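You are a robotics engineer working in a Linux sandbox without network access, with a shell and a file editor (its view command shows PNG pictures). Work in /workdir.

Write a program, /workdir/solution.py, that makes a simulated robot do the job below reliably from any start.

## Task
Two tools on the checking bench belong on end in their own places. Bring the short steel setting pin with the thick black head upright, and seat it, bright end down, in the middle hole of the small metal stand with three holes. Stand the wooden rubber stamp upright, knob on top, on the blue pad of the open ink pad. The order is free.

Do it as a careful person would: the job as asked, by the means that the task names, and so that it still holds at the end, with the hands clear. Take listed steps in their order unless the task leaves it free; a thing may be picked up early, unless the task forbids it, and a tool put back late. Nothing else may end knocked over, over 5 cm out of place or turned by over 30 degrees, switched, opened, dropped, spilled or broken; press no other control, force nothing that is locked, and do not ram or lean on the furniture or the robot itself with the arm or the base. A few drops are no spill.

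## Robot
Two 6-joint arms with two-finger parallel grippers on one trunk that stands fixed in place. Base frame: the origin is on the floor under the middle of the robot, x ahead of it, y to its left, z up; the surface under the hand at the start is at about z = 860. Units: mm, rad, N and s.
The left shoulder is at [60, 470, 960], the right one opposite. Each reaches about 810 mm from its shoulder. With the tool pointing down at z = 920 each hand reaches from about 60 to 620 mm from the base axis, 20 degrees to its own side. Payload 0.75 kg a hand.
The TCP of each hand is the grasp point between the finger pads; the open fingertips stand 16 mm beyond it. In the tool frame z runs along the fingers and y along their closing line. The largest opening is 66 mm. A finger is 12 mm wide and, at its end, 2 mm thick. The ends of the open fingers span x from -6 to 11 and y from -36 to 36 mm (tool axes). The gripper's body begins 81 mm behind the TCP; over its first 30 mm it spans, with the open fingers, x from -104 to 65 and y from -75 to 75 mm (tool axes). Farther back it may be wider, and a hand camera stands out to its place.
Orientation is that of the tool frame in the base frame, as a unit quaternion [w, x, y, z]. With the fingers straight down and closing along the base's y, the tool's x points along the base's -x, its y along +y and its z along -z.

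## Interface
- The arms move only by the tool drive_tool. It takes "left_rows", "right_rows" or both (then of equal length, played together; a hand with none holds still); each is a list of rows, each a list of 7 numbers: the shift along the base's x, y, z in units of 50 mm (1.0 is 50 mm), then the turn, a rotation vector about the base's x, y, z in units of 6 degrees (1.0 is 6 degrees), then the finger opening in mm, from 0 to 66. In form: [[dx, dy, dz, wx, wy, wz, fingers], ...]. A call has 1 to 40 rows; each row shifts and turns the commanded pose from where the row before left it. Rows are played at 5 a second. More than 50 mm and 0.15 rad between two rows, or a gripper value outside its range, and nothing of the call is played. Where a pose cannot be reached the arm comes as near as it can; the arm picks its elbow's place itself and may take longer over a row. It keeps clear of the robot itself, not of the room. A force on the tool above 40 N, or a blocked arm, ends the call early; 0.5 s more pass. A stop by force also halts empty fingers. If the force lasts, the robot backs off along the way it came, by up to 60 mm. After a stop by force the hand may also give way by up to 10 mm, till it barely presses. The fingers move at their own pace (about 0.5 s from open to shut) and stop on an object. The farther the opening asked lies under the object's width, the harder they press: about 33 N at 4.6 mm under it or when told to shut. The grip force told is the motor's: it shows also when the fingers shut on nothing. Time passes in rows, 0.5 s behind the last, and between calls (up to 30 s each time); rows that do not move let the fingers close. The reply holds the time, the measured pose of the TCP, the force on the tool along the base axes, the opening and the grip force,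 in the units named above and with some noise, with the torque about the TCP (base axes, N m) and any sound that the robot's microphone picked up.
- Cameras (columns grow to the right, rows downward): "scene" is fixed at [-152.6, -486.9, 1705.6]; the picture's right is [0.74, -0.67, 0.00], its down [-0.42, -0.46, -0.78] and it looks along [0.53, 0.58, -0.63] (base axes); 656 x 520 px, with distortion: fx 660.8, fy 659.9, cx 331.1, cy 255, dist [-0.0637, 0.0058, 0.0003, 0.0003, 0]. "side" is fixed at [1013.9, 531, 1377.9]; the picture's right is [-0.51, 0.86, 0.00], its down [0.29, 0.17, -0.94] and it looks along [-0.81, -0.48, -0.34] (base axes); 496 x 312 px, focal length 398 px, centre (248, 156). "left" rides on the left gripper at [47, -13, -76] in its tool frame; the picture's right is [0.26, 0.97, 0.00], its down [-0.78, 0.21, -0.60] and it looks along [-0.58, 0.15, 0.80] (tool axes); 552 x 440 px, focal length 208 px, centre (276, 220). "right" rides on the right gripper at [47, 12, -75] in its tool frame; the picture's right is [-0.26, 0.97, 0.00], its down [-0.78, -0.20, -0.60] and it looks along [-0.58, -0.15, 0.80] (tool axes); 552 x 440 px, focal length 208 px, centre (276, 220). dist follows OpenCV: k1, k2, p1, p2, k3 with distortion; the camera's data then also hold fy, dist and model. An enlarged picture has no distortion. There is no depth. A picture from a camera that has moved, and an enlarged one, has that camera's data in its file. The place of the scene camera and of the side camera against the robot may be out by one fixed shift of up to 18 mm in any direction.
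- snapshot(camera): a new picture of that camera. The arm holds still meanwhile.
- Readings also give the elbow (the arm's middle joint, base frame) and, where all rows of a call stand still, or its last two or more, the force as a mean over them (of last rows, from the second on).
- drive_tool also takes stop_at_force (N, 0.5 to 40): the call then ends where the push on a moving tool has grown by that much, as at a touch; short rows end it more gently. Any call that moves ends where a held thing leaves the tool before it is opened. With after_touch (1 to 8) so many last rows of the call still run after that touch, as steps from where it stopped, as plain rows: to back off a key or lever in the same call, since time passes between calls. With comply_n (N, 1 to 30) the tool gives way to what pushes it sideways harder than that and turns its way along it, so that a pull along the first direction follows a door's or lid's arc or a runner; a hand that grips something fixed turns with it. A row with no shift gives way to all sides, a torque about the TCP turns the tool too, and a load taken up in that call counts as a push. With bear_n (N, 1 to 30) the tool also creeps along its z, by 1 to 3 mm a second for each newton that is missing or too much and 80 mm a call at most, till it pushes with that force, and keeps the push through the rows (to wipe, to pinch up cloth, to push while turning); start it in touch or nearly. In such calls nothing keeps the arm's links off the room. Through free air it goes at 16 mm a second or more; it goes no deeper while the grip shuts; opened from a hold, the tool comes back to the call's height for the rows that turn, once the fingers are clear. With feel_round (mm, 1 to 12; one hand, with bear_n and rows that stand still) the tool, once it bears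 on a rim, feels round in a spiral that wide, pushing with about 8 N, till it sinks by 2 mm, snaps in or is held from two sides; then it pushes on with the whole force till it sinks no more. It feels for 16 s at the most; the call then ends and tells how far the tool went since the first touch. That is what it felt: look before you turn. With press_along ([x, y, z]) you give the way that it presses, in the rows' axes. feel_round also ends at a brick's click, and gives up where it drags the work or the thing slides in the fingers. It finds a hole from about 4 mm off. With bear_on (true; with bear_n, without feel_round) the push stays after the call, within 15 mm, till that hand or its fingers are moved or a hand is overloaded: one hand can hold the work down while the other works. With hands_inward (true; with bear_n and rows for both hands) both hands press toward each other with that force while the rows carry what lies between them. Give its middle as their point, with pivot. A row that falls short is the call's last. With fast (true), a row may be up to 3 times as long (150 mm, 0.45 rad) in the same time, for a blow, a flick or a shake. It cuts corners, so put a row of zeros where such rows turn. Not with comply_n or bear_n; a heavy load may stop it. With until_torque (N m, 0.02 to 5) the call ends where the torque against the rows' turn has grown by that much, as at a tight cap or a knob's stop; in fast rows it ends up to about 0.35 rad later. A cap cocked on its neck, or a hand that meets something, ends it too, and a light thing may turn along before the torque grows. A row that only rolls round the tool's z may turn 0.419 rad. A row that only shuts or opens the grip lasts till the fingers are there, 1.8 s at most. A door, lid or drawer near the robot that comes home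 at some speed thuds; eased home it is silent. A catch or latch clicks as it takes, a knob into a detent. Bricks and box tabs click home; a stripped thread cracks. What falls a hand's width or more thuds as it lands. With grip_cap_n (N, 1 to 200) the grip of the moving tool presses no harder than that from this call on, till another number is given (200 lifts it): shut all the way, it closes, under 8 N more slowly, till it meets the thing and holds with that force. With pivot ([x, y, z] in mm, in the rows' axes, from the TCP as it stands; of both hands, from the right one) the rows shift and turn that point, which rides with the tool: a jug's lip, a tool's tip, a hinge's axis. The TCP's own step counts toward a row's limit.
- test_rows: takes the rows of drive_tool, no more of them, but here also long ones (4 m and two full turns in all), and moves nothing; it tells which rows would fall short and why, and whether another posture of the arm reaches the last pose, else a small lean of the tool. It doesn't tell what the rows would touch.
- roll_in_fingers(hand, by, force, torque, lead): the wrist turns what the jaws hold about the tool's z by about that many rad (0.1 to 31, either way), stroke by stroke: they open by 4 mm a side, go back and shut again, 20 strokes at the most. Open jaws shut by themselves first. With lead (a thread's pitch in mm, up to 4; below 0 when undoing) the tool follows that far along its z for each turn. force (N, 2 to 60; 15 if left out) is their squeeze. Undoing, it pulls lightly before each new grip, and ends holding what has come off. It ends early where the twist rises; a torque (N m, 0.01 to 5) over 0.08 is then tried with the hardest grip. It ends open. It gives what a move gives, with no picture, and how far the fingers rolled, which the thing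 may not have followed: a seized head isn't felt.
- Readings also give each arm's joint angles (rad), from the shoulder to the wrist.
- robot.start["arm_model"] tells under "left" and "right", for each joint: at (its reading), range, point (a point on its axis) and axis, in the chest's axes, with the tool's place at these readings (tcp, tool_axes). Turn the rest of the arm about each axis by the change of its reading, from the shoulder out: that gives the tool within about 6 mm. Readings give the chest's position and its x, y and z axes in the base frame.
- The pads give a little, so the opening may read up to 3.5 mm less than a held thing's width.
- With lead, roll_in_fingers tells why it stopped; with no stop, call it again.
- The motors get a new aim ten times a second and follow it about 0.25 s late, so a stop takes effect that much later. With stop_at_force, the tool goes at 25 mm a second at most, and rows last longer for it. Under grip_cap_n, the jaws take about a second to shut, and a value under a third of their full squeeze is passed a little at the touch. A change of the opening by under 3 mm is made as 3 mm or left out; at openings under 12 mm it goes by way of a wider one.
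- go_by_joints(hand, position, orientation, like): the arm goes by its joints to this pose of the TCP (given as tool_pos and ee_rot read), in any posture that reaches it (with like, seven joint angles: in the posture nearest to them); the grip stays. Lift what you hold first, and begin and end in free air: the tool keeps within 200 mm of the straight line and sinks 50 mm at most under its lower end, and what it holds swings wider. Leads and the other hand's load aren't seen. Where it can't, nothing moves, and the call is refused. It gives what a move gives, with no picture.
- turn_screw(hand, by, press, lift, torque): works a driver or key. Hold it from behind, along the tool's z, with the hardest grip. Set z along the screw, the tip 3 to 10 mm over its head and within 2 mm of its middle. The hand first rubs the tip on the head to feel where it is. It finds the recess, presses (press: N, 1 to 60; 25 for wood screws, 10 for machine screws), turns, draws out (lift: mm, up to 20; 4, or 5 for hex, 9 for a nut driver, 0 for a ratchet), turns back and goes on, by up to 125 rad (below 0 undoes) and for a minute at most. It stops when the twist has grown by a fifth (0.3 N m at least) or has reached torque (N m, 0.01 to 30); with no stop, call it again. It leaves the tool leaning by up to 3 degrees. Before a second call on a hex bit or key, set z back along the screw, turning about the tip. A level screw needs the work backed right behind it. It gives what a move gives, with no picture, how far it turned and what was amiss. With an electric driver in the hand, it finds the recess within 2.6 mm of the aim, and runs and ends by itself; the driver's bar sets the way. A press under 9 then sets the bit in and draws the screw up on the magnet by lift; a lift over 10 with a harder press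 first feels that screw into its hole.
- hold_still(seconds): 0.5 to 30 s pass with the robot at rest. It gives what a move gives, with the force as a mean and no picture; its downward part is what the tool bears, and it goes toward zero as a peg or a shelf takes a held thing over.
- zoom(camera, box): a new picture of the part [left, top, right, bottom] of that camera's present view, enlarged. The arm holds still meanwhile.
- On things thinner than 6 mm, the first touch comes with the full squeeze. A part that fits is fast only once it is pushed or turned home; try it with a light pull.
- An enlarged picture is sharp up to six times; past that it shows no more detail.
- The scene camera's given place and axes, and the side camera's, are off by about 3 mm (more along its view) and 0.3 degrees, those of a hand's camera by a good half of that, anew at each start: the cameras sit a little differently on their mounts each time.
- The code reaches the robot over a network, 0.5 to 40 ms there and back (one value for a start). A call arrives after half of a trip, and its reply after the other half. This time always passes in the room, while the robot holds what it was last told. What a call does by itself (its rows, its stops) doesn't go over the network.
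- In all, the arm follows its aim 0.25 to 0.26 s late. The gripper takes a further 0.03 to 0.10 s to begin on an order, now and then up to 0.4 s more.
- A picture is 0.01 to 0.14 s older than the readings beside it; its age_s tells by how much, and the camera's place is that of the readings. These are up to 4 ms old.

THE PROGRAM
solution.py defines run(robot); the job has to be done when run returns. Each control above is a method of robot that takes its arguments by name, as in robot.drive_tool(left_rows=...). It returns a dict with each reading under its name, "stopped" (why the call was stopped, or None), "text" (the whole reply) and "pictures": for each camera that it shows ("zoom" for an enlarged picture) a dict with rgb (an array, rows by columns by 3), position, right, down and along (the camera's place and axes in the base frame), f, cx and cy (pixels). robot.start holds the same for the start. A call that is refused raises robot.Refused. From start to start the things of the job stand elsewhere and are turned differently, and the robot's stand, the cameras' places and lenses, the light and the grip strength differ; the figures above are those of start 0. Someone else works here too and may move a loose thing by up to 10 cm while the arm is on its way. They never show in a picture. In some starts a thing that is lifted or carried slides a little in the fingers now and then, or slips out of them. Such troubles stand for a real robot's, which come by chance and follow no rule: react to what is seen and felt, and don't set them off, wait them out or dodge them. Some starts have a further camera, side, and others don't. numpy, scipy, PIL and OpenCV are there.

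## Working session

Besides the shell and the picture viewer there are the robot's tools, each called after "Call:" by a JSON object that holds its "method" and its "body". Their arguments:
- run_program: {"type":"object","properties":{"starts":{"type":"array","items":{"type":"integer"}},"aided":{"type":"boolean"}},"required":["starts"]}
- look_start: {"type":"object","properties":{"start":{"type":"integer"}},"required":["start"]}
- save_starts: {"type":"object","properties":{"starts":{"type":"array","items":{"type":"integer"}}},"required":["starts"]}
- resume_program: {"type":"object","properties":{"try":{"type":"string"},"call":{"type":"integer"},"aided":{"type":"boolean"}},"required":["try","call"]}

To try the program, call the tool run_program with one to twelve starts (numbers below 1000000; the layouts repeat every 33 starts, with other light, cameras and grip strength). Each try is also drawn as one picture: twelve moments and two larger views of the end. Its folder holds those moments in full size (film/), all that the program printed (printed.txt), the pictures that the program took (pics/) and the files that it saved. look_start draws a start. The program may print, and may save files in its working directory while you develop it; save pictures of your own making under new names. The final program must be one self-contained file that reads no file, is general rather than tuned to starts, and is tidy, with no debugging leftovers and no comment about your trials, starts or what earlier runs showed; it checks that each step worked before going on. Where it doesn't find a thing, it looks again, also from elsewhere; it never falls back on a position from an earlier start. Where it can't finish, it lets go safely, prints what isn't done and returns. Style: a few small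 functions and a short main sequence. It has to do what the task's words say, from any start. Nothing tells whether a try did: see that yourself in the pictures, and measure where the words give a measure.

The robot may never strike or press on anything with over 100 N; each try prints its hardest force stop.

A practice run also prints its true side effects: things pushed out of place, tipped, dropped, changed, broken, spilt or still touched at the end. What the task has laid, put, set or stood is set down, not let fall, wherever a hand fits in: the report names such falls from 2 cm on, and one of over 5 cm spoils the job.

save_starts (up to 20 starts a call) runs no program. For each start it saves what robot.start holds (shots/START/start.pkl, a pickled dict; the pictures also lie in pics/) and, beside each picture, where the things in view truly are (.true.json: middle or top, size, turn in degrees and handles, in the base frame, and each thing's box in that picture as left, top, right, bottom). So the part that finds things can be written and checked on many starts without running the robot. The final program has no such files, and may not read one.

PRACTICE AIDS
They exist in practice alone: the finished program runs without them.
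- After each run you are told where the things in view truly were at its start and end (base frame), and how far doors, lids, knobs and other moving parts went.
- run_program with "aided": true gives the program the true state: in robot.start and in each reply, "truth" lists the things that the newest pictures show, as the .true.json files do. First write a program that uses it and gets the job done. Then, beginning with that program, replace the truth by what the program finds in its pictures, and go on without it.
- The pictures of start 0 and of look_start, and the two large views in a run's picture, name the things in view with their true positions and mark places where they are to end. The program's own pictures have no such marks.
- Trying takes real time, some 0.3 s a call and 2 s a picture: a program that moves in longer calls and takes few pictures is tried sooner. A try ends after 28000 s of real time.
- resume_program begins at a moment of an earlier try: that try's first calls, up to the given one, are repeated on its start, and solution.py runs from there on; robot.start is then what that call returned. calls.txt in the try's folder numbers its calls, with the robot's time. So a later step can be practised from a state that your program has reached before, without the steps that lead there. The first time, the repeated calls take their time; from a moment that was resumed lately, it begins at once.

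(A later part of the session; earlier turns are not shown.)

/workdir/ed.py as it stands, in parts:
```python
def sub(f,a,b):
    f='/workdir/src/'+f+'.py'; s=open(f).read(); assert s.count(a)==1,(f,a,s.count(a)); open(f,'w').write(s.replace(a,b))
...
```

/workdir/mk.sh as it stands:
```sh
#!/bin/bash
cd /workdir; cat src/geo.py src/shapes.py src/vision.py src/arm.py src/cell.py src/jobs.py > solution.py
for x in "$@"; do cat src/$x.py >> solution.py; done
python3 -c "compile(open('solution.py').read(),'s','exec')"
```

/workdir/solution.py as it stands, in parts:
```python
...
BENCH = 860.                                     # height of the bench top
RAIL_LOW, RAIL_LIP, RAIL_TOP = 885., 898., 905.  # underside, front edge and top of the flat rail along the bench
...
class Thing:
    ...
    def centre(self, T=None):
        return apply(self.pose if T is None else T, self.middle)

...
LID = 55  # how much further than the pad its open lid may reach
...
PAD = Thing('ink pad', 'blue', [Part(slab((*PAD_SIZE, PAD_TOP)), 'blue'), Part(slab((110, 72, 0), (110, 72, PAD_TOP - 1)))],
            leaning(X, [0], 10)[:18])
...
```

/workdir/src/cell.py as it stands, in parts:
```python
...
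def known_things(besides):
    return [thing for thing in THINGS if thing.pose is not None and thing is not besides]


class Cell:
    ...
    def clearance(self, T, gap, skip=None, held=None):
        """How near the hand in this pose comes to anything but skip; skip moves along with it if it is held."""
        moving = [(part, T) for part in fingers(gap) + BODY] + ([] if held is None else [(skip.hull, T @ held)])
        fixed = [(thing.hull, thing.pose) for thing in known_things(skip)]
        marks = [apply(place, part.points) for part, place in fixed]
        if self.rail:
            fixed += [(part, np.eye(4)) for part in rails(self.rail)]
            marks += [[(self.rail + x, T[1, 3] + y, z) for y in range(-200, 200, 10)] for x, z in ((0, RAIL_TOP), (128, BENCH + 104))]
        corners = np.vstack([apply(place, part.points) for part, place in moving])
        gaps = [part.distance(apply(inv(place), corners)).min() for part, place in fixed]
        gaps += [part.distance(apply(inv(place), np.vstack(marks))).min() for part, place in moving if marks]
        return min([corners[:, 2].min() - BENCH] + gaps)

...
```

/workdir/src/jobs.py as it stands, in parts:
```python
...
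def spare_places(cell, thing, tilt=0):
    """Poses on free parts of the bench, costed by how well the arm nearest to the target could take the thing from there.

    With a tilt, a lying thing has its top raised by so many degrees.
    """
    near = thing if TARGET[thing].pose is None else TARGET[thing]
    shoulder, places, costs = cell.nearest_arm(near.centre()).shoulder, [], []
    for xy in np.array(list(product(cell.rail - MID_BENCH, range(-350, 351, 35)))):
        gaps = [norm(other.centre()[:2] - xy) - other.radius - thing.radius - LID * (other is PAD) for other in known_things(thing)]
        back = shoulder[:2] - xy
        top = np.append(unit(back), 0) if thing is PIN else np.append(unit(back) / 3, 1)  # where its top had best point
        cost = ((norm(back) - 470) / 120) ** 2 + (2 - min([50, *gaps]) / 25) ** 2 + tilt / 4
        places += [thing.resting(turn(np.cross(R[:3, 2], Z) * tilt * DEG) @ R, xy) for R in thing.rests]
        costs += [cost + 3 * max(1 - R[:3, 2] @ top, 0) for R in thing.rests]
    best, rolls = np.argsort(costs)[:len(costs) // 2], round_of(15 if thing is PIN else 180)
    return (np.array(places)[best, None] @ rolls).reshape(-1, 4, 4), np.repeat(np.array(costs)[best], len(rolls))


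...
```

```bash
cd /workdir && python3 - <<'E'
from ed import *
sub('src/cell.py', """            marks += [[(self.rail + x, T[1, 3] + y, z) for y in range(-200, 200, 10)] for x, z in ((0, RAIL_TOP), (128, BENCH + 104))]
""", """            marks += [[(self.rail + x, T[1, 3] + y, z) for y in range(-200, 200, 10)]
                      for x, z in ((0, RAIL_TOP), (128, BENCH + 104))]
""")
sub('src/jobs.py', """        gaps = [norm(other.centre()[:2] - xy) - other.radius - thing.radius - LID * (other is PAD) for other in known_things(thing)]
""", """        gaps = [norm(other.centre()[:2] - xy) - other.radius - thing.radius - LID * (other is PAD)
                for other in known_things(thing)]
""")
E
cat ed.py; ./mk.sh && awk 'length>130 {print FILENAME": "FNR": "$0}' solution.py; wc -l solution.py; cp solution.py final_b.py.bak; grep -n "open(\|truth\|pickle" solution.py
```

```text
def sub(f,a,b):
    f='/workdir/src/'+f+'.py'; s=open(f).read(); assert s.count(a)==1,(f,a,s.count(a)); open(f,'w').write(s.replace(a,b))
def between(f,a,b,new):
    f='/workdir/src/'+f+'.py'; s=open(f).read(); assert s.count(a)==1,(f,a,s.count(a)); i=s.index(a); j=s.index(b,i+1) if b else len(s); open(f,'w').write(s[:i]+new+s[j:])
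solution.py: 661:             marks += [[(self.rail + x, T[1, 3] + y, z) for y in range(-200, 200, 10)] for x, z in ((0, RAIL_TOP), (128, BENCH + 104))]
solution.py: 777:         gaps = [norm(other.centre()[:2] - xy) - other.radius - thing.radius - LID * (other is PAD) for other in known_things(thing)]
1065 solution.pyTraceback (most recent call last):
  File "<stdin>", line 2, in <module>
  File "/workdir/ed.py", line 2, in sub
    f='/workdir/src/'+f+'.py'; s=open(f).read(); assert s.count(a)==1,(f,a,s.count(a)); open(f,'w').write(s.replace(a,b))
                                 ~~~~^^^
FileNotFoundError: [Errno 2] No such file or directory: '/workdir/src/src/cell.py.py'
```

```bash
cd /workdir && python3 - <<'E'
from ed import *
sub('cell', """            marks += [[(self.rail + x, T[1, 3] + y, z) for y in range(-200, 200, 10)] for x, z in ((0, RAIL_TOP), (128, BENCH + 104))]
""", """            marks += [[(self.rail + x, T[1, 3] + y, z) for y in range(-200, 200, 10)]
                      for x, z in ((0, RAIL_TOP), (128, BENCH + 104))]
""")
sub('jobs', """        gaps = [norm(other.centre()[:2] - xy) - other.radius - thing.radius - LID * (other is PAD) for other in known_things(thing)]
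""", """        gaps = [norm(other.centre()[:2] - xy) - other.radius - thing.radius - LID * (other is PAD)
                for other in known_things(thing)]
""")
E
./mk.sh && awk 'length>130 {print FILENAME": "FNR": "$0}' solution.py; wc -l solution.py; cp solution.py final_b.py.bak; grep -n "open(\|truth\|pickle" solution.py
```

```text
1067 solution.py
```

Call:
{"method": "run_program", "body": {"starts": [131,132,134,135,136,138,140,141,142,143,144,145]}}

```text
start 131: the program ran to its end; ended at 176 s after 117 calls; force stops 0; side effects: none; picture: runs/040_start131/film.png
truly, at the start (base frame, mm): setting pin middle [484.0, -119.0, 871.0], turned -89.0 degrees; middle pin stand hole top [430.0, -270.0, 872.0], turned -90.0 degrees; rubber stamp middle [492.0, 20.0, 897.0], turned -90.0 degrees; ink pad top [331.0, 297.0, 874.0], turned -68.0 degrees; ink pad middle [365.0, 311.0, 868.0], turned -68.0 degrees; pin stand middle [430.0, -270.0, 879.0], turned -90.0 degrees; left battery catch middle [650.0, -608.0, 1077.0], turned to 0.0 degrees (shut 0.0, open 50.0); battery pack middle [650.0, -640.0, 1096.0], turned -90.0 degrees; right battery catch middle [650.0, -672.0, 1077.0], turned to 0.0 degrees (shut 0.0, open 50.0); left bench drawer middle [398.0, 347.0, 741.0], slid to 0.0 (shut 0.0, open 360.0); scanner tool head middle [649.0, -642.0, 965.0], turned -90.0 degrees
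truly, at the end (base frame, mm): setting pin middle [431.0, -271.0, 912.0], turned 66.0 degrees; middle pin stand hole top [430.0, -270.0, 872.0], turned -90.0 degrees; rubber stamp middle [333.0, 296.0, 913.0], turned -67.0 degrees; ink pad top [332.0, 297.0, 874.0], turned -68.0 degrees; ink pad middle [365.0, 311.0, 868.0], turned -68.0 degrees; pin stand middle [430.0, -270.0, 879.0], turned -90.0 degrees; left battery catch middle [650.0, -608.0, 1077.0], turned to 0.0 degrees (shut 0.0, open 50.0); battery pack middle [650.0, -640.0, 1096.0], turned -90.0 degrees; right battery catch middle [650.0, -672.0, 1077.0], turned to 0.0 degrees (shut 0.0, open 50.0); left bench drawer middle [398.0, 347.0, 741.0], slid to 0.0 (shut 0.0, open 360.0)
truly, parts that move: left battery catch turns from 0 (shut) to 50 (open) degrees: 0 at the start, 0 to 0 on the way, 0 at the end; right battery catch turns from 0 (shut) to 50 (open) degrees: 0 at the start, 0 to 0 on the way, 0 at the end; left bench drawer slides from 0 (shut) to 360 (open) mm: 0 at the start, 0 to 0 on the way, 0 at the end; scanner switch slides from 0 (shut) to 16 (open) mm: 0 at the start, 0 to 0 on the way, 0 at the end

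start 132: the program ran to its end; ended at 182 s after 125 calls; force stops 0; side effects: none; picture: runs/040_start132/film.png
truly, at the start (base frame, mm): setting pin middle [484.0, -69.0, 871.0], turned -89.0 degrees; middle pin stand hole top [430.0, -220.0, 872.0], turned -90.0 degrees; rubber stamp middle [492.0, 70.0, 897.0], turned -90.0 degrees; ink pad top [382.0, 286.0, 874.0], turned 51.0 degrees; ink pad middle [354.0, 309.0, 868.0], turned 51.0 degrees; left battery catch middle [650.0, -558.0, 1077.0], turned to 0.0 degrees (shut 0.0, open 50.0); battery pack middle [650.0, -590.0, 1096.0], turned -90.0 degrees; right battery catch middle [650.0, -622.0, 1077.0], turned to 0.0 degrees (shut 0.0, open 50.0); pin stand middle [430.0, -220.0, 879.0], turned -90.0 degrees; scanner switch middle [614.0, -582.0, 905.0], slid to 0.0 (shut 0.0, open 16.0); scanner tool head middle [649.0, -592.0, 965.0], turned -90.0 degrees; left bench drawer middle [398.0, 397.0, 741.0], slid to 0.0 (shut 0.0, open 360.0)
truly, at the end (base frame, mm): setting pin middle [431.0, -219.0, 912.0], turned 65.0 degrees; middle pin stand hole top [430.0, -220.0, 872.0], turned -90.0 degrees; rubber stamp middle [386.0, 287.0, 913.0], turned 51.0 degrees; ink pad top [382.0, 286.0, 874.0], turned 51.0 degrees; ink pad middle [354.0, 309.0, 868.0], turned 51.0 degrees; left battery catch middle [650.0, -558.0, 1077.0], turned to 0.0 degrees (shut 0.0, open 50.0); battery pack middle [650.0, -590.0, 1096.0], turned -90.0 degrees; right battery catch middle [650.0, -622.0, 1077.0], turned to 0.0 degrees (shut 0.0, open 50.0); pin stand middle [430.0, -220.0, 879.0], turned -90.0 degrees; scanner tool head middle [649.0, -592.0, 965.0], turned -90.0 degrees
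truly, parts that move: left battery catch turns from 0 (shut) to 50 (open) degrees: 0 at the start, 0 to 0 on the way, 0 at the end; right battery catch turns from 0 (shut) to 50 (open) degrees: 0 at the start, 0 to 0 on the way, 0 at the end; scanner switch slides from 0 (shut) to 16 (open) mm: 0 at the start, 0 to 0 on the way, 0 at the end; left bench drawer slides from 0 (shut) to 360 (open) mm: 0 at the start, 0 to 0 on the way, 0 at the end

start 134: the program ran to its end; ended at 175 s after 126 calls; force stops 0; side effects: none; picture: runs/040_start134/film.png
truly, at the start (base frame, mm): setting pin middle [484.0, -69.0, 871.0], turned -89.0 degrees; middle pin stand hole top [430.0, -220.0, 872.0], turned -90.0 degrees; rubber stamp middle [492.0, 70.0, 897.0], turned -90.0 degrees; ink pad top [434.0, 301.0, 874.0], turned -18.0 degrees; ink pad middle [445.0, 335.0, 868.0], turned -18.0 degrees; left battery catch middle [650.0, -558.0, 1077.0], turned to 0.0 degrees (shut 0.0, open 50.0); battery pack middle [650.0, -590.0, 1096.0], turned -90.0 degrees; right battery catch middle [650.0, -622.0, 1077.0], turned to 0.0 degrees (shut 0.0, open 50.0); pin stand middle [430.0, -220.0, 879.0], turned -90.0 degrees; scanner tool head middle [649.0, -592.0, 965.0], turned -90.0 degrees; left bench drawer middle [398.0, 397.0, 741.0], slid to 0.0 (shut 0.0, open 360.0)
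truly, at the end (base frame, mm): setting pin middle [432.0, -220.0, 912.0], turned 65.0 degrees; middle pin stand hole top [431.0, -220.0, 872.0], turned -90.0 degrees; rubber stamp middle [435.0, 299.0, 913.0], turned -19.0 degrees; ink pad top [434.0, 300.0, 874.0], turned -18.0 degrees; ink pad middle [445.0, 335.0, 868.0], turned -18.0 degrees; left battery catch middle [650.0, -558.0, 1077.0], turned to 0.0 degrees (shut 0.0, open 50.0); battery pack middle [650.0, -590.0, 1096.0], turned -90.0 degrees; right battery catch middle [650.0, -622.0, 1077.0], turned to 0.0 degrees (shut 0.0, open 50.0); pin stand middle [431.0, -220.0, 879.0], turned -90.0 degrees; scanner switch middle [614.0, -582.0, 905.0], slid to 0.0 (shut 0.0, open 16.0); left bench drawer middle [398.0, 397.0, 741.0], slid to 0.0 (shut 0.0, open 360.0); scanner tool head middle [649.0, -592.0, 965.0], turned -90.0 degrees
truly, parts that move: left battery catch turns from 0 (shut) to 50 (open) degrees: 0 at the start, 0 to 0 on the way, 0 at the end; right battery catch turns from 0 (shut) to 50 (open) degrees: 0 at the start, 0 to 0 on the way, 0 at the end; left bench drawer slides from 0 (shut) to 360 (open) mm: 0 at the start, 0 to 0 on the way, 0 at the end; middle bench drawer slides from 0 (shut) to 360 (open) mm: 0 at the start, 0 to 0 on the way, 0 at the end; scanner switch slides from 0 (shut) to 16 (open) mm: 0 at the start, 0 to 0 on the way, 0 at the end

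start 135: the program ran to its end; ended at 213 s after 133 calls; force stops 0; side effects: none; picture: runs/040_start135/film.png
truly, at the start (base frame, mm): setting pin middle [534.0, -69.0, 871.0], turned -89.0 degrees; middle pin stand hole top [480.0, -220.0, 872.0], turned -90.0 degrees; rubber stamp middle [542.0, 70.0, 897.0], turned -90.0 degrees; ink pad top [376.0, 195.0, 874.0], turned -2.0 degrees; ink pad middle [377.0, 231.0, 868.0], turned -2.0 degrees; left battery catch middle [700.0, -558.0, 1077.0], turned to 0.0 degrees (shut 0.0, open 50.0); pin stand middle [480.0, -220.0, 879.0], turned -90.0 degrees; battery pack middle [700.0, -590.0, 1096.0], turned -90.0 degrees; right battery catch middle [700.0, -622.0, 1077.0], turned to 0.0 degrees (shut 0.0, open 50.0); left bench drawer middle [448.0, 397.0, 741.0], slid to 0.0 (shut 0.0, open 360.0)
truly, at the end (base frame, mm): setting pin middle [483.0, -220.0, 912.0], turned 67.0 degrees; middle pin stand hole top [481.0, -220.0, 872.0], turned -90.0 degrees; rubber stamp middle [375.0, 190.0, 913.0], turned -3.0 degrees; ink pad top [376.0, 195.0, 874.0], turned -2.0 degrees; ink pad middle [377.0, 231.0, 868.0], turned -2.0 degrees; pin stand middle [481.0, -220.0, 879.0], turned -90.0 degrees; left battery catch middle [700.0, -558.0, 1077.0], turned to 0.0 degrees (shut 0.0, open 50.0); battery pack middle [700.0, -590.0, 1096.0], turned -90.0 degrees; right battery catch middle [700.0, -622.0, 1077.0], turned to 0.0 degrees (shut 0.0, open 50.0); left bench drawer middle [448.0, 397.0, 741.0], slid to 0.0 (shut 0.0, open 360.0)
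truly, parts that move: left battery catch turns from 0 (shut) to 50 (open) degrees: 0 at the start, 0 to 0 on the way, 0 at the end; right battery catch turns from 0 (shut) to 50 (open) degrees: 0 at the start, 0 to 0 on the way, 0 at the end; left bench drawer slides from 0 (shut) to 360 (open) mm: 0 at the start, 0 to 0 on the way, 0 at the end; middle bench drawer slides from 0 (shut) to 360 (open) mm: 0 at the start, 0 to 0 on the way, 0 at the end; scanner switch slides from 0 (shut) to 16 (open) mm: 0 at the start, 0 to 0 on the way, 0 at the end

start 136: the program ran to its end; ended at 203 s after 141 calls; force stops 0; side effects: none; picture: runs/040_start136/film.png
truly, at the start (base frame, mm): setting pin middle [534.0, -69.0, 871.0], turned -89.0 degrees; middle pin stand hole top [480.0, -220.0, 872.0], turned -90.0 degrees; rubber stamp middle [542.0, 70.0, 897.0], turned -90.0 degrees; ink pad top [311.0, 172.0, 874.0], turned -99.0 degrees; left battery catch middle [700.0, -558.0, 1077.0], turned to 0.0 degrees (shut 0.0, open 50.0); pin stand middle [480.0, -220.0, 879.0], turned -90.0 degrees; ink pad middle [347.0, 166.0, 868.0], turned -99.0 degrees; battery pack middle [700.0, -590.0, 1096.0], turned -90.0 degrees; right battery catch middle [700.0, -622.0, 1077.0], turned to 0.0 degrees (shut 0.0, open 50.0); left bench drawer middle [448.0, 397.0, 741.0], slid to 0.0 (shut 0.0, open 360.0)
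truly, at the end (base frame, mm): setting pin middle [483.0, -220.0, 912.0], turned 65.0 degrees; middle pin stand hole top [483.0, -219.0, 872.0], turned -90.0 degrees; rubber stamp middle [312.0, 172.0, 913.0], turned 81.0 degrees; ink pad top [311.0, 172.0, 874.0], turned -99.0 degrees; ink pad middle [347.0, 166.0, 868.0], turned -99.0 degrees; left battery catch middle [700.0, -558.0, 1077.0], turned to 0.0 degrees (shut 0.0, open 50.0); pin stand middle [483.0, -219.0, 879.0], turned -90.0 degrees; battery pack middle [700.0, -590.0, 1096.0], turned -90.0 degrees; right battery catch middle [700.0, -622.0, 1077.0], turned to 0.0 degrees (shut 0.0, open 50.0); left bench drawer middle [448.0, 397.0, 741.0], slid to 0.0 (shut 0.0, open 360.0)
truly, parts that move: left battery catch turns from 0 (shut) to 50 (open) degrees: 0 at the start, 0 to 0 on the way, 0 at the end; right battery catch turns from 0 (shut) to 50 (open) degrees: 0 at the start, 0 to 0 on the way, 0 at the end; left bench drawer slides from 0 (shut) to 360 (open) mm: 0 at the start, 0 to 0 on the way, 0 at the end; middle bench drawer slides from 0 (shut) to 360 (open) mm: 0 at the start, 0 to 0 on the way, 0 at the end; scanner switch slides from 0 (shut) to 16 (open) mm: 0 at the start, 0 to 0 on the way, 0 at the end

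start 138: the program ran to its end; ended at 173 s after 123 calls; force stops 0; side effects: none; picture: runs/040_start138/film.png
truly, at the start (base frame, mm): setting pin middle [484.0, -69.0, 871.0], turned -89.0 degrees; middle pin stand hole top [430.0, -220.0, 872.0], turned -90.0 degrees; rubber stamp middle [492.0, 70.0, 897.0], turned -90.0 degrees; ink pad top [292.0, 294.0, 874.0], turned -67.0 degrees; ink pad middle [325.0, 308.0, 868.0], turned -67.0 degrees; left battery catch middle [650.0, -558.0, 1077.0], turned to 0.0 degrees (shut 0.0, open 50.0); battery pack middle [650.0, -590.0, 1096.0], turned -90.0 degrees; right battery catch middle [650.0, -622.0, 1077.0], turned to 0.0 degrees (shut 0.0, open 50.0); pin stand middle [430.0, -220.0, 879.0], turned -90.0 degrees; scanner tool head middle [649.0, -592.0, 965.0], turned -90.0 degrees; left bench drawer middle [398.0, 397.0, 741.0], slid to 0.0 (shut 0.0, open 360.0)
truly, at the end (base frame, mm): setting pin middle [433.0, -217.0, 912.0], turned 84.0 degrees; middle pin stand hole top [431.0, -217.0, 872.0], turned -90.0 degrees; rubber stamp middle [293.0, 294.0, 913.0], turned -67.0 degrees; ink pad top [292.0, 294.0, 874.0], turned -67.0 degrees; ink pad middle [325.0, 308.0, 868.0], turned -67.0 degrees; left battery catch middle [650.0, -558.0, 1077.0], turned to 0.0 degrees (shut 0.0, open 50.0); battery pack middle [650.0, -590.0, 1096.0], turned -90.0 degrees; right battery catch middle [650.0, -622.0, 1077.0], turned to 0.0 degrees (shut 0.0, open 50.0); pin stand middle [431.0, -217.0, 879.0], turned -90.0 degrees; left bench drawer middle [398.0, 397.0, 741.0], slid to 0.0 (shut 0.0, open 360.0); scanner tool head middle [649.0, -592.0, 965.0], turned -90.0 degrees
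truly, parts that move: left battery catch turns from 0 (shut) to 50 (open) degrees: 0 at the start, 0 to 0 on the way, 0 at the end; right battery catch turns from 0 (shut) to 50 (open) degrees: 0 at the start, 0 to 0 on the way, 0 at the end; left bench drawer slides from 0 (shut) to 360 (open) mm: 0 at the start, 0 to 0 on the way, 0 at the end; middle bench drawer slides from 0 (shut) to 360 (open) mm: 0 at the start, 0 to 0 on the way, 0 at the end; scanner switch slides from 0 (shut) to 16 (open) mm: 0 at the start, 0 to 0 on the way, 0 at the end

start 140: the program ran to its end; ended at 185 s after 128 calls; force stops 0; side effects: none; picture: runs/040_start140/film.png
truly, at the start (base frame, mm): setting pin middle [534.0, -69.0, 871.0], turned -89.0 degrees; middle pin stand hole top [480.0, -220.0, 872.0], turned -90.0 degrees; rubber stamp middle [542.0, 70.0, 897.0], turned -90.0 degrees; ink pad top [467.0, 341.0, 874.0], turned -30.0 degrees; ink pad middle [485.0, 372.0, 868.0], turned -30.0 degrees; left battery catch middle [700.0, -558.0, 1077.0], turned to 0.0 degrees (shut 0.0, open 50.0); battery pack middle [700.0, -590.0, 1096.0], turned -90.0 degrees; pin stand middle [480.0, -220.0, 879.0], turned -90.0 degrees; right battery catch middle [700.0, -622.0, 1077.0], turned to 0.0 degrees (shut 0.0, open 50.0); left bench drawer middle [448.0, 397.0, 741.0], slid to 0.0 (shut 0.0, open 360.0)
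truly, at the end (base frame, mm): setting pin middle [482.0, -219.0, 912.0], turned 67.0 degrees; middle pin stand hole top [481.0, -220.0, 872.0], turned -90.0 degrees; rubber stamp middle [469.0, 338.0, 913.0], turned -30.0 degrees; ink pad top [467.0, 340.0, 874.0], turned -30.0 degrees; ink pad middle [485.0, 372.0, 868.0], turned -30.0 degrees; left battery catch middle [700.0, -558.0, 1077.0], turned to 0.0 degrees (shut 0.0, open 50.0); battery pack middle [700.0, -590.0, 1096.0], turned -90.0 degrees; pin stand middle [481.0, -220.0, 879.0], turned -90.0 degrees; right battery catch middle [700.0, -622.0, 1077.0], turned to 0.0 degrees (shut 0.0, open 50.0)
truly, parts that move: left battery catch turns from 0 (shut) to 50 (open) degrees: 0 at the start, 0 to 0 on the way, 0 at the end; right battery catch turns from 0 (shut) to 50 (open) degrees: 0 at the start, 0 to 0 on the way, 0 at the end; left bench drawer slides from 0 (shut) to 360 (open) mm: 0 at the start, 0 to 0 on the way, 0 at the end; middle bench drawer slides from 0 (shut) to 360 (open) mm: 0 at the start, 0 to 0 on the way, 0 at the end; scanner switch slides from 0 (shut) to 16 (open) mm: 0 at the start, 0 to 0 on the way, 0 at the end

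start 141: the program ran to its end; ended at 152 s after 98 calls; force stops 0; side effects: none; picture: runs/040_start141/film.png
truly, at the start (base frame, mm): setting pin middle [534.0, -69.0, 871.0], turned -89.0 degrees; middle pin stand hole top [480.0, -220.0, 872.0], turned -90.0 degrees; rubber stamp middle [524.0, 51.0, 899.0], turned 171.0 degrees; ink pad top [526.0, 133.0, 874.0], turned 75.0 degrees; left battery catch middle [700.0, -558.0, 1077.0], turned to 0.0 degrees (shut 0.0, open 50.0); pin stand middle [480.0, -220.0, 879.0], turned -90.0 degrees; battery pack middle [700.0, -590.0, 1096.0], turned -90.0 degrees; right battery catch middle [700.0, -622.0, 1077.0], turned to 0.0 degrees (shut 0.0, open 50.0); left bench drawer middle [448.0, 397.0, 741.0], slid to 0.0 (shut 0.0, open 360.0)
truly, at the end (base frame, mm): setting pin middle [482.0, -221.0, 912.0], turned 64.0 degrees; middle pin stand hole top [481.0, -220.0, 872.0], turned -90.0 degrees; rubber stamp middle [523.0, 127.0, 913.0], turned -105.0 degrees; ink pad top [526.0, 133.0, 874.0], turned 75.0 degrees; left battery catch middle [700.0, -558.0, 1077.0], turned to 0.0 degrees (shut 0.0, open 50.0); pin stand middle [481.0, -220.0, 879.0], turned -90.0 degrees; battery pack middle [700.0, -590.0, 1096.0], turned -90.0 degrees; right battery catch middle [700.0, -622.0, 1077.0], turned to 0.0 degrees (shut 0.0, open 50.0)
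truly, parts that move: left battery catch turns from 0 (shut) to 50 (open) degrees: 0 at the start, 0 to 0 on the way, 0 at the end; right battery catch turns from 0 (shut) to 50 (open) degrees: 0 at the start, 0 to 0 on the way, 0 at the end; left bench drawer slides from 0 (shut) to 360 (open) mm: 0 at the start, 0 to 0 on the way, 0 at the end; middle bench drawer slides from 0 (shut) to 360 (open) mm: 0 at the start, 0 to 0 on the way, 0 at the end; scanner switch slides from 0 (shut) to 16 (open) mm: 0 at the start, 0 to 0 on the way, 0 at the end

start 142: the program ran to its end; ended at 196 s after 123 calls; force stops 0; side effects: none; picture: runs/040_start142/film.png
truly, at the start (base frame, mm): setting pin middle [534.0, -69.0, 871.0], turned -89.0 degrees; middle pin stand hole top [480.0, -220.0, 872.0], turned -90.0 degrees; rubber stamp middle [542.0, 70.0, 897.0], turned -90.0 degrees; ink pad top [391.0, 225.0, 874.0], turned 10.0 degrees; ink pad middle [385.0, 261.0, 868.0], turned 10.0 degrees; left battery catch middle [700.0, -558.0, 1077.0], turned to 0.0 degrees (shut 0.0, open 50.0); pin stand middle [480.0, -220.0, 879.0], turned -90.0 degrees; battery pack middle [700.0, -590.0, 1096.0], turned -90.0 degrees; right battery catch middle [700.0, -622.0, 1077.0], turned to 0.0 degrees (shut 0.0, open 50.0); left bench drawer middle [448.0, 397.0, 741.0], slid to 0.0 (shut 0.0, open 360.0)
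truly, at the end (base frame, mm): setting pin middle [481.0, -219.0, 912.0], turned 68.0 degrees; middle pin stand hole top [480.0, -220.0, 872.0], turned -90.0 degrees; rubber stamp middle [392.0, 225.0, 913.0], turned 10.0 degrees; ink pad top [391.0, 225.0, 874.0], turned 10.0 degrees; ink pad middle [385.0, 261.0, 868.0], turned 10.0 degrees; pin stand middle [480.0, -220.0, 879.0], turned -90.0 degrees; left battery catch middle [700.0, -558.0, 1077.0], turned to 0.0 degrees (shut 0.0, open 50.0); battery pack middle [700.0, -590.0, 1096.0], turned -90.0 degrees; right battery catch middle [700.0, -622.0, 1077.0], turned to 0.0 degrees (shut 0.0, open 50.0); left bench drawer middle [448.0, 397.0, 741.0], slid to 0.0 (shut 0.0, open 360.0)
truly, parts that move: left battery catch turns from 0 (shut) to 50 (open) degrees: 0 at the start, 0 to 0 on the way, 0 at the end; right battery catch turns from 0 (shut) to 50 (open) degrees: 0 at the start, 0 to 0 on the way, 0 at the end; left bench drawer slides from 0 (shut) to 360 (open) mm: 0 at the start, 0 to 0 on the way, 0 at the end; middle bench drawer slides from 0 (shut) to 360 (open) mm: 0 at the start, 0 to 0 on the way, 0 at the end; scanner switch slides from 0 (shut) to 16 (open) mm: 0 at the start, 0 to 0 on the way, 0 at the end

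start 143: the program ran to its end; ended at 236 s after 157 calls; force stops 0; side effects: none; picture: runs/040_start143/film.png
truly, at the start (base frame, mm): setting pin middle [484.0, -69.0, 871.0], turned -89.0 degrees; middle pin stand hole top [430.0, -220.0, 872.0], turned -90.0 degrees; rubber stamp middle [492.0, 70.0, 897.0], turned -90.0 degrees; ink pad top [278.0, 207.0, 874.0], turned -90.0 degrees; left battery catch middle [650.0, -558.0, 1077.0], turned to 0.0 degrees (shut 0.0, open 50.0); battery pack middle [650.0, -590.0, 1096.0], turned -90.0 degrees; right battery catch middle [650.0, -622.0, 1077.0], turned to 0.0 degrees (shut 0.0, open 50.0); ink pad middle [314.0, 207.0, 868.0], turned -90.0 degrees; pin stand middle [430.0, -220.0, 879.0], turned -90.0 degrees; scanner tool head middle [649.0, -592.0, 965.0], turned -90.0 degrees; left bench drawer middle [398.0, 397.0, 741.0], slid to 0.0 (shut 0.0, open 360.0)
truly, at the end (base frame, mm): setting pin middle [431.0, -219.0, 912.0], turned 66.0 degrees; middle pin stand hole top [431.0, -220.0, 872.0], turned -90.0 degrees; rubber stamp middle [277.0, 206.0, 913.0], turned -89.0 degrees; ink pad top [278.0, 207.0, 874.0], turned -90.0 degrees; left battery catch middle [650.0, -558.0, 1077.0], turned to 0.0 degrees (shut 0.0, open 50.0); battery pack middle [650.0, -590.0, 1096.0], turned -90.0 degrees; ink pad middle [314.0, 207.0, 868.0], turned -90.0 degrees; right battery catch middle [650.0, -622.0, 1077.0], turned to 0.0 degrees (shut 0.0, open 50.0); pin stand middle [431.0, -220.0, 879.0], turned -90.0 degrees; left bench drawer middle [398.0, 397.0, 741.0], slid to 0.0 (shut 0.0, open 360.0); scanner tool head middle [649.0, -592.0, 965.0], turned -90.0 degrees
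truly, parts that move: left battery catch turns from 0 (shut) to 50 (open) degrees: 0 at the start, 0 to 0 on the way, 0 at the end; right battery catch turns from 0 (shut) to 50 (open) degrees: 0 at the start, 0 to 0 on the way, 0 at the end; left bench drawer slides from 0 (shut) to 360 (open) mm: 0 at the start, 0 to 0 on the way, 0 at the end; middle bench drawer slides from 0 (shut) to 360 (open) mm: 0 at the start, 0 to 0 on the way, 0 at the end; scanner switch slides from 0 (shut) to 16 (open) mm: 0 at the start, 0 to 0 on the way, 0 at the end

start 144: the program ran to its end; ended at 181 s after 124 calls; force stops 0; side effects: none; picture: runs/040_start144/film.png
truly, at the start (base frame, mm): setting pin middle [484.0, -119.0, 871.0], turned -89.0 degrees; middle pin stand hole top [430.0, -270.0, 872.0], turned -90.0 degrees; rubber stamp middle [480.0, 19.0, 893.0], turned -91.0 degrees; ink pad top [332.0, 78.0, 874.0], turned -104.0 degrees; pin stand middle [430.0, -270.0, 879.0], turned -90.0 degrees; left battery catch middle [650.0, -608.0, 1077.0], turned to 0.0 degrees (shut 0.0, open 50.0); battery pack middle [650.0, -640.0, 1096.0], turned -90.0 degrees; right battery catch middle [650.0, -672.0, 1077.0], turned to 0.0 degrees (shut 0.0, open 50.0); left bench drawer middle [398.0, 347.0, 741.0], slid to 0.0 (shut 0.0, open 360.0); scanner tool head middle [649.0, -642.0, 965.0], turned -90.0 degrees
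truly, at the end (base frame, mm): setting pin middle [430.0, -268.0, 912.0], turned 64.0 degrees; middle pin stand hole top [430.0, -269.0, 872.0], turned -90.0 degrees; rubber stamp middle [332.0, 79.0, 913.0], turned -104.0 degrees; ink pad top [332.0, 78.0, 874.0], turned -104.0 degrees; pin stand middle [430.0, -269.0, 879.0], turned -90.0 degrees; left battery catch middle [650.0, -608.0, 1077.0], turned to 0.0 degrees (shut 0.0, open 50.0); battery pack middle [650.0, -640.0, 1096.0], turned -90.0 degrees; right battery catch middle [650.0, -672.0, 1077.0], turned to 0.0 degrees (shut 0.0, open 50.0); left bench drawer middle [398.0, 347.0, 741.0], slid to 0.0 (shut 0.0, open 360.0)
truly, parts that move: left battery catch turns from 0 (shut) to 50 (open) degrees: 0 at the start, 0 to 0 on the way, 0 at the end; right battery catch turns from 0 (shut) to 50 (open) degrees: 0 at the start, 0 to 0 on the way, 0 at the end; left bench drawer slides from 0 (shut) to 360 (open) mm: 0 at the start, 0 to 0 on the way, 0 at the end; scanner switch slides from 0 (shut) to 16 (open) mm: 0 at the start, 0 to 0 on the way, 0 at the end

start 145: the program ran to its end; ended at 170 s after 121 calls; force stops 0; side effects: none; picture: runs/040_start145/film.png
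truly, at the start (base frame, mm): setting pin middle [534.0, -69.0, 871.0], turned -89.0 degrees; middle pin stand hole top [480.0, -220.0, 872.0], turned -90.0 degrees; rubber stamp middle [542.0, 70.0, 897.0], turned -90.0 degrees; ink pad top [458.0, 279.0, 874.0], turned 147.0 degrees; ink pad middle [438.0, 249.0, 868.0], turned 147.0 degrees; left battery catch middle [700.0, -558.0, 1077.0], turned to 0.0 degrees (shut 0.0, open 50.0); battery pack middle [700.0, -590.0, 1096.0], turned -90.0 degrees; pin stand middle [480.0, -220.0, 879.0], turned -90.0 degrees; right battery catch middle [700.0, -622.0, 1077.0], turned to 0.0 degrees (shut 0.0, open 50.0); left bench drawer middle [448.0, 397.0, 741.0], slid to 0.0 (shut 0.0, open 360.0)
truly, at the end (base frame, mm): setting pin middle [483.0, -218.0, 912.0], turned 63.0 degrees; middle pin stand hole top [481.0, -219.0, 872.0], turned -90.0 degrees; rubber stamp middle [458.0, 274.0, 913.0], turned -34.0 degrees; ink pad top [458.0, 279.0, 874.0], turned 147.0 degrees; ink pad middle [438.0, 249.0, 868.0], turned 147.0 degrees; left battery catch middle [700.0, -558.0, 1077.0], turned to 0.0 degrees (shut 0.0, open 50.0); pin stand middle [481.0, -219.0, 879.0], turned -90.0 degrees; battery pack middle [700.0, -590.0, 1096.0], turned -90.0 degrees; right battery catch middle [700.0, -622.0, 1077.0], turned to 0.0 degrees (shut 0.0, open 50.0)
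truly, parts that move: left battery catch turns from 0 (shut) to 50 (open) degrees: 0 at the start, 0 to 0 on the way, 0 at the end; right battery catch turns from 0 (shut) to 50 (open) degrees: 0 at the start, 0 to 0 on the way, 0 at the end; left bench drawer slides from 0 (shut) to 360 (open) mm: 0 at the start, 0 to 0 on the way, 0 at the end; middle bench drawer slides from 0 (shut) to 360 (open) mm: 0 at the start, 0 to 0 on the way, 0 at the end; scanner switch slides from 0 (shut) to 16 (open) mm: 0 at the start, 0 to 0 on the way, 0 at the end
```

```bash
cd /workdir && for d in runs/040_*; do echo "== $d"; cat $d/printed.txt; done; ls runs/040_start131 runs/040_start131/film
```

```text
== runs/040_start131
== runs/040_start132
== runs/040_start134
== runs/040_start135
== runs/040_start136
== runs/040_start138
== runs/040_start140
== runs/040_start141
== runs/040_start142
== runs/040_start143
== runs/040_start144
== runs/040_start145
runs/040_start131:
calls.txt
film
film.png
pics
printed.txt
solution.py

runs/040_start131/film:
00_0s.png
01_8s.png
02_27s.png
03_43s.png
04_56s.png
05_75s.png
06_87s.png
07_104s.png
08_118s.png
09_136s.png
10_163s.png
11_176s.png
```

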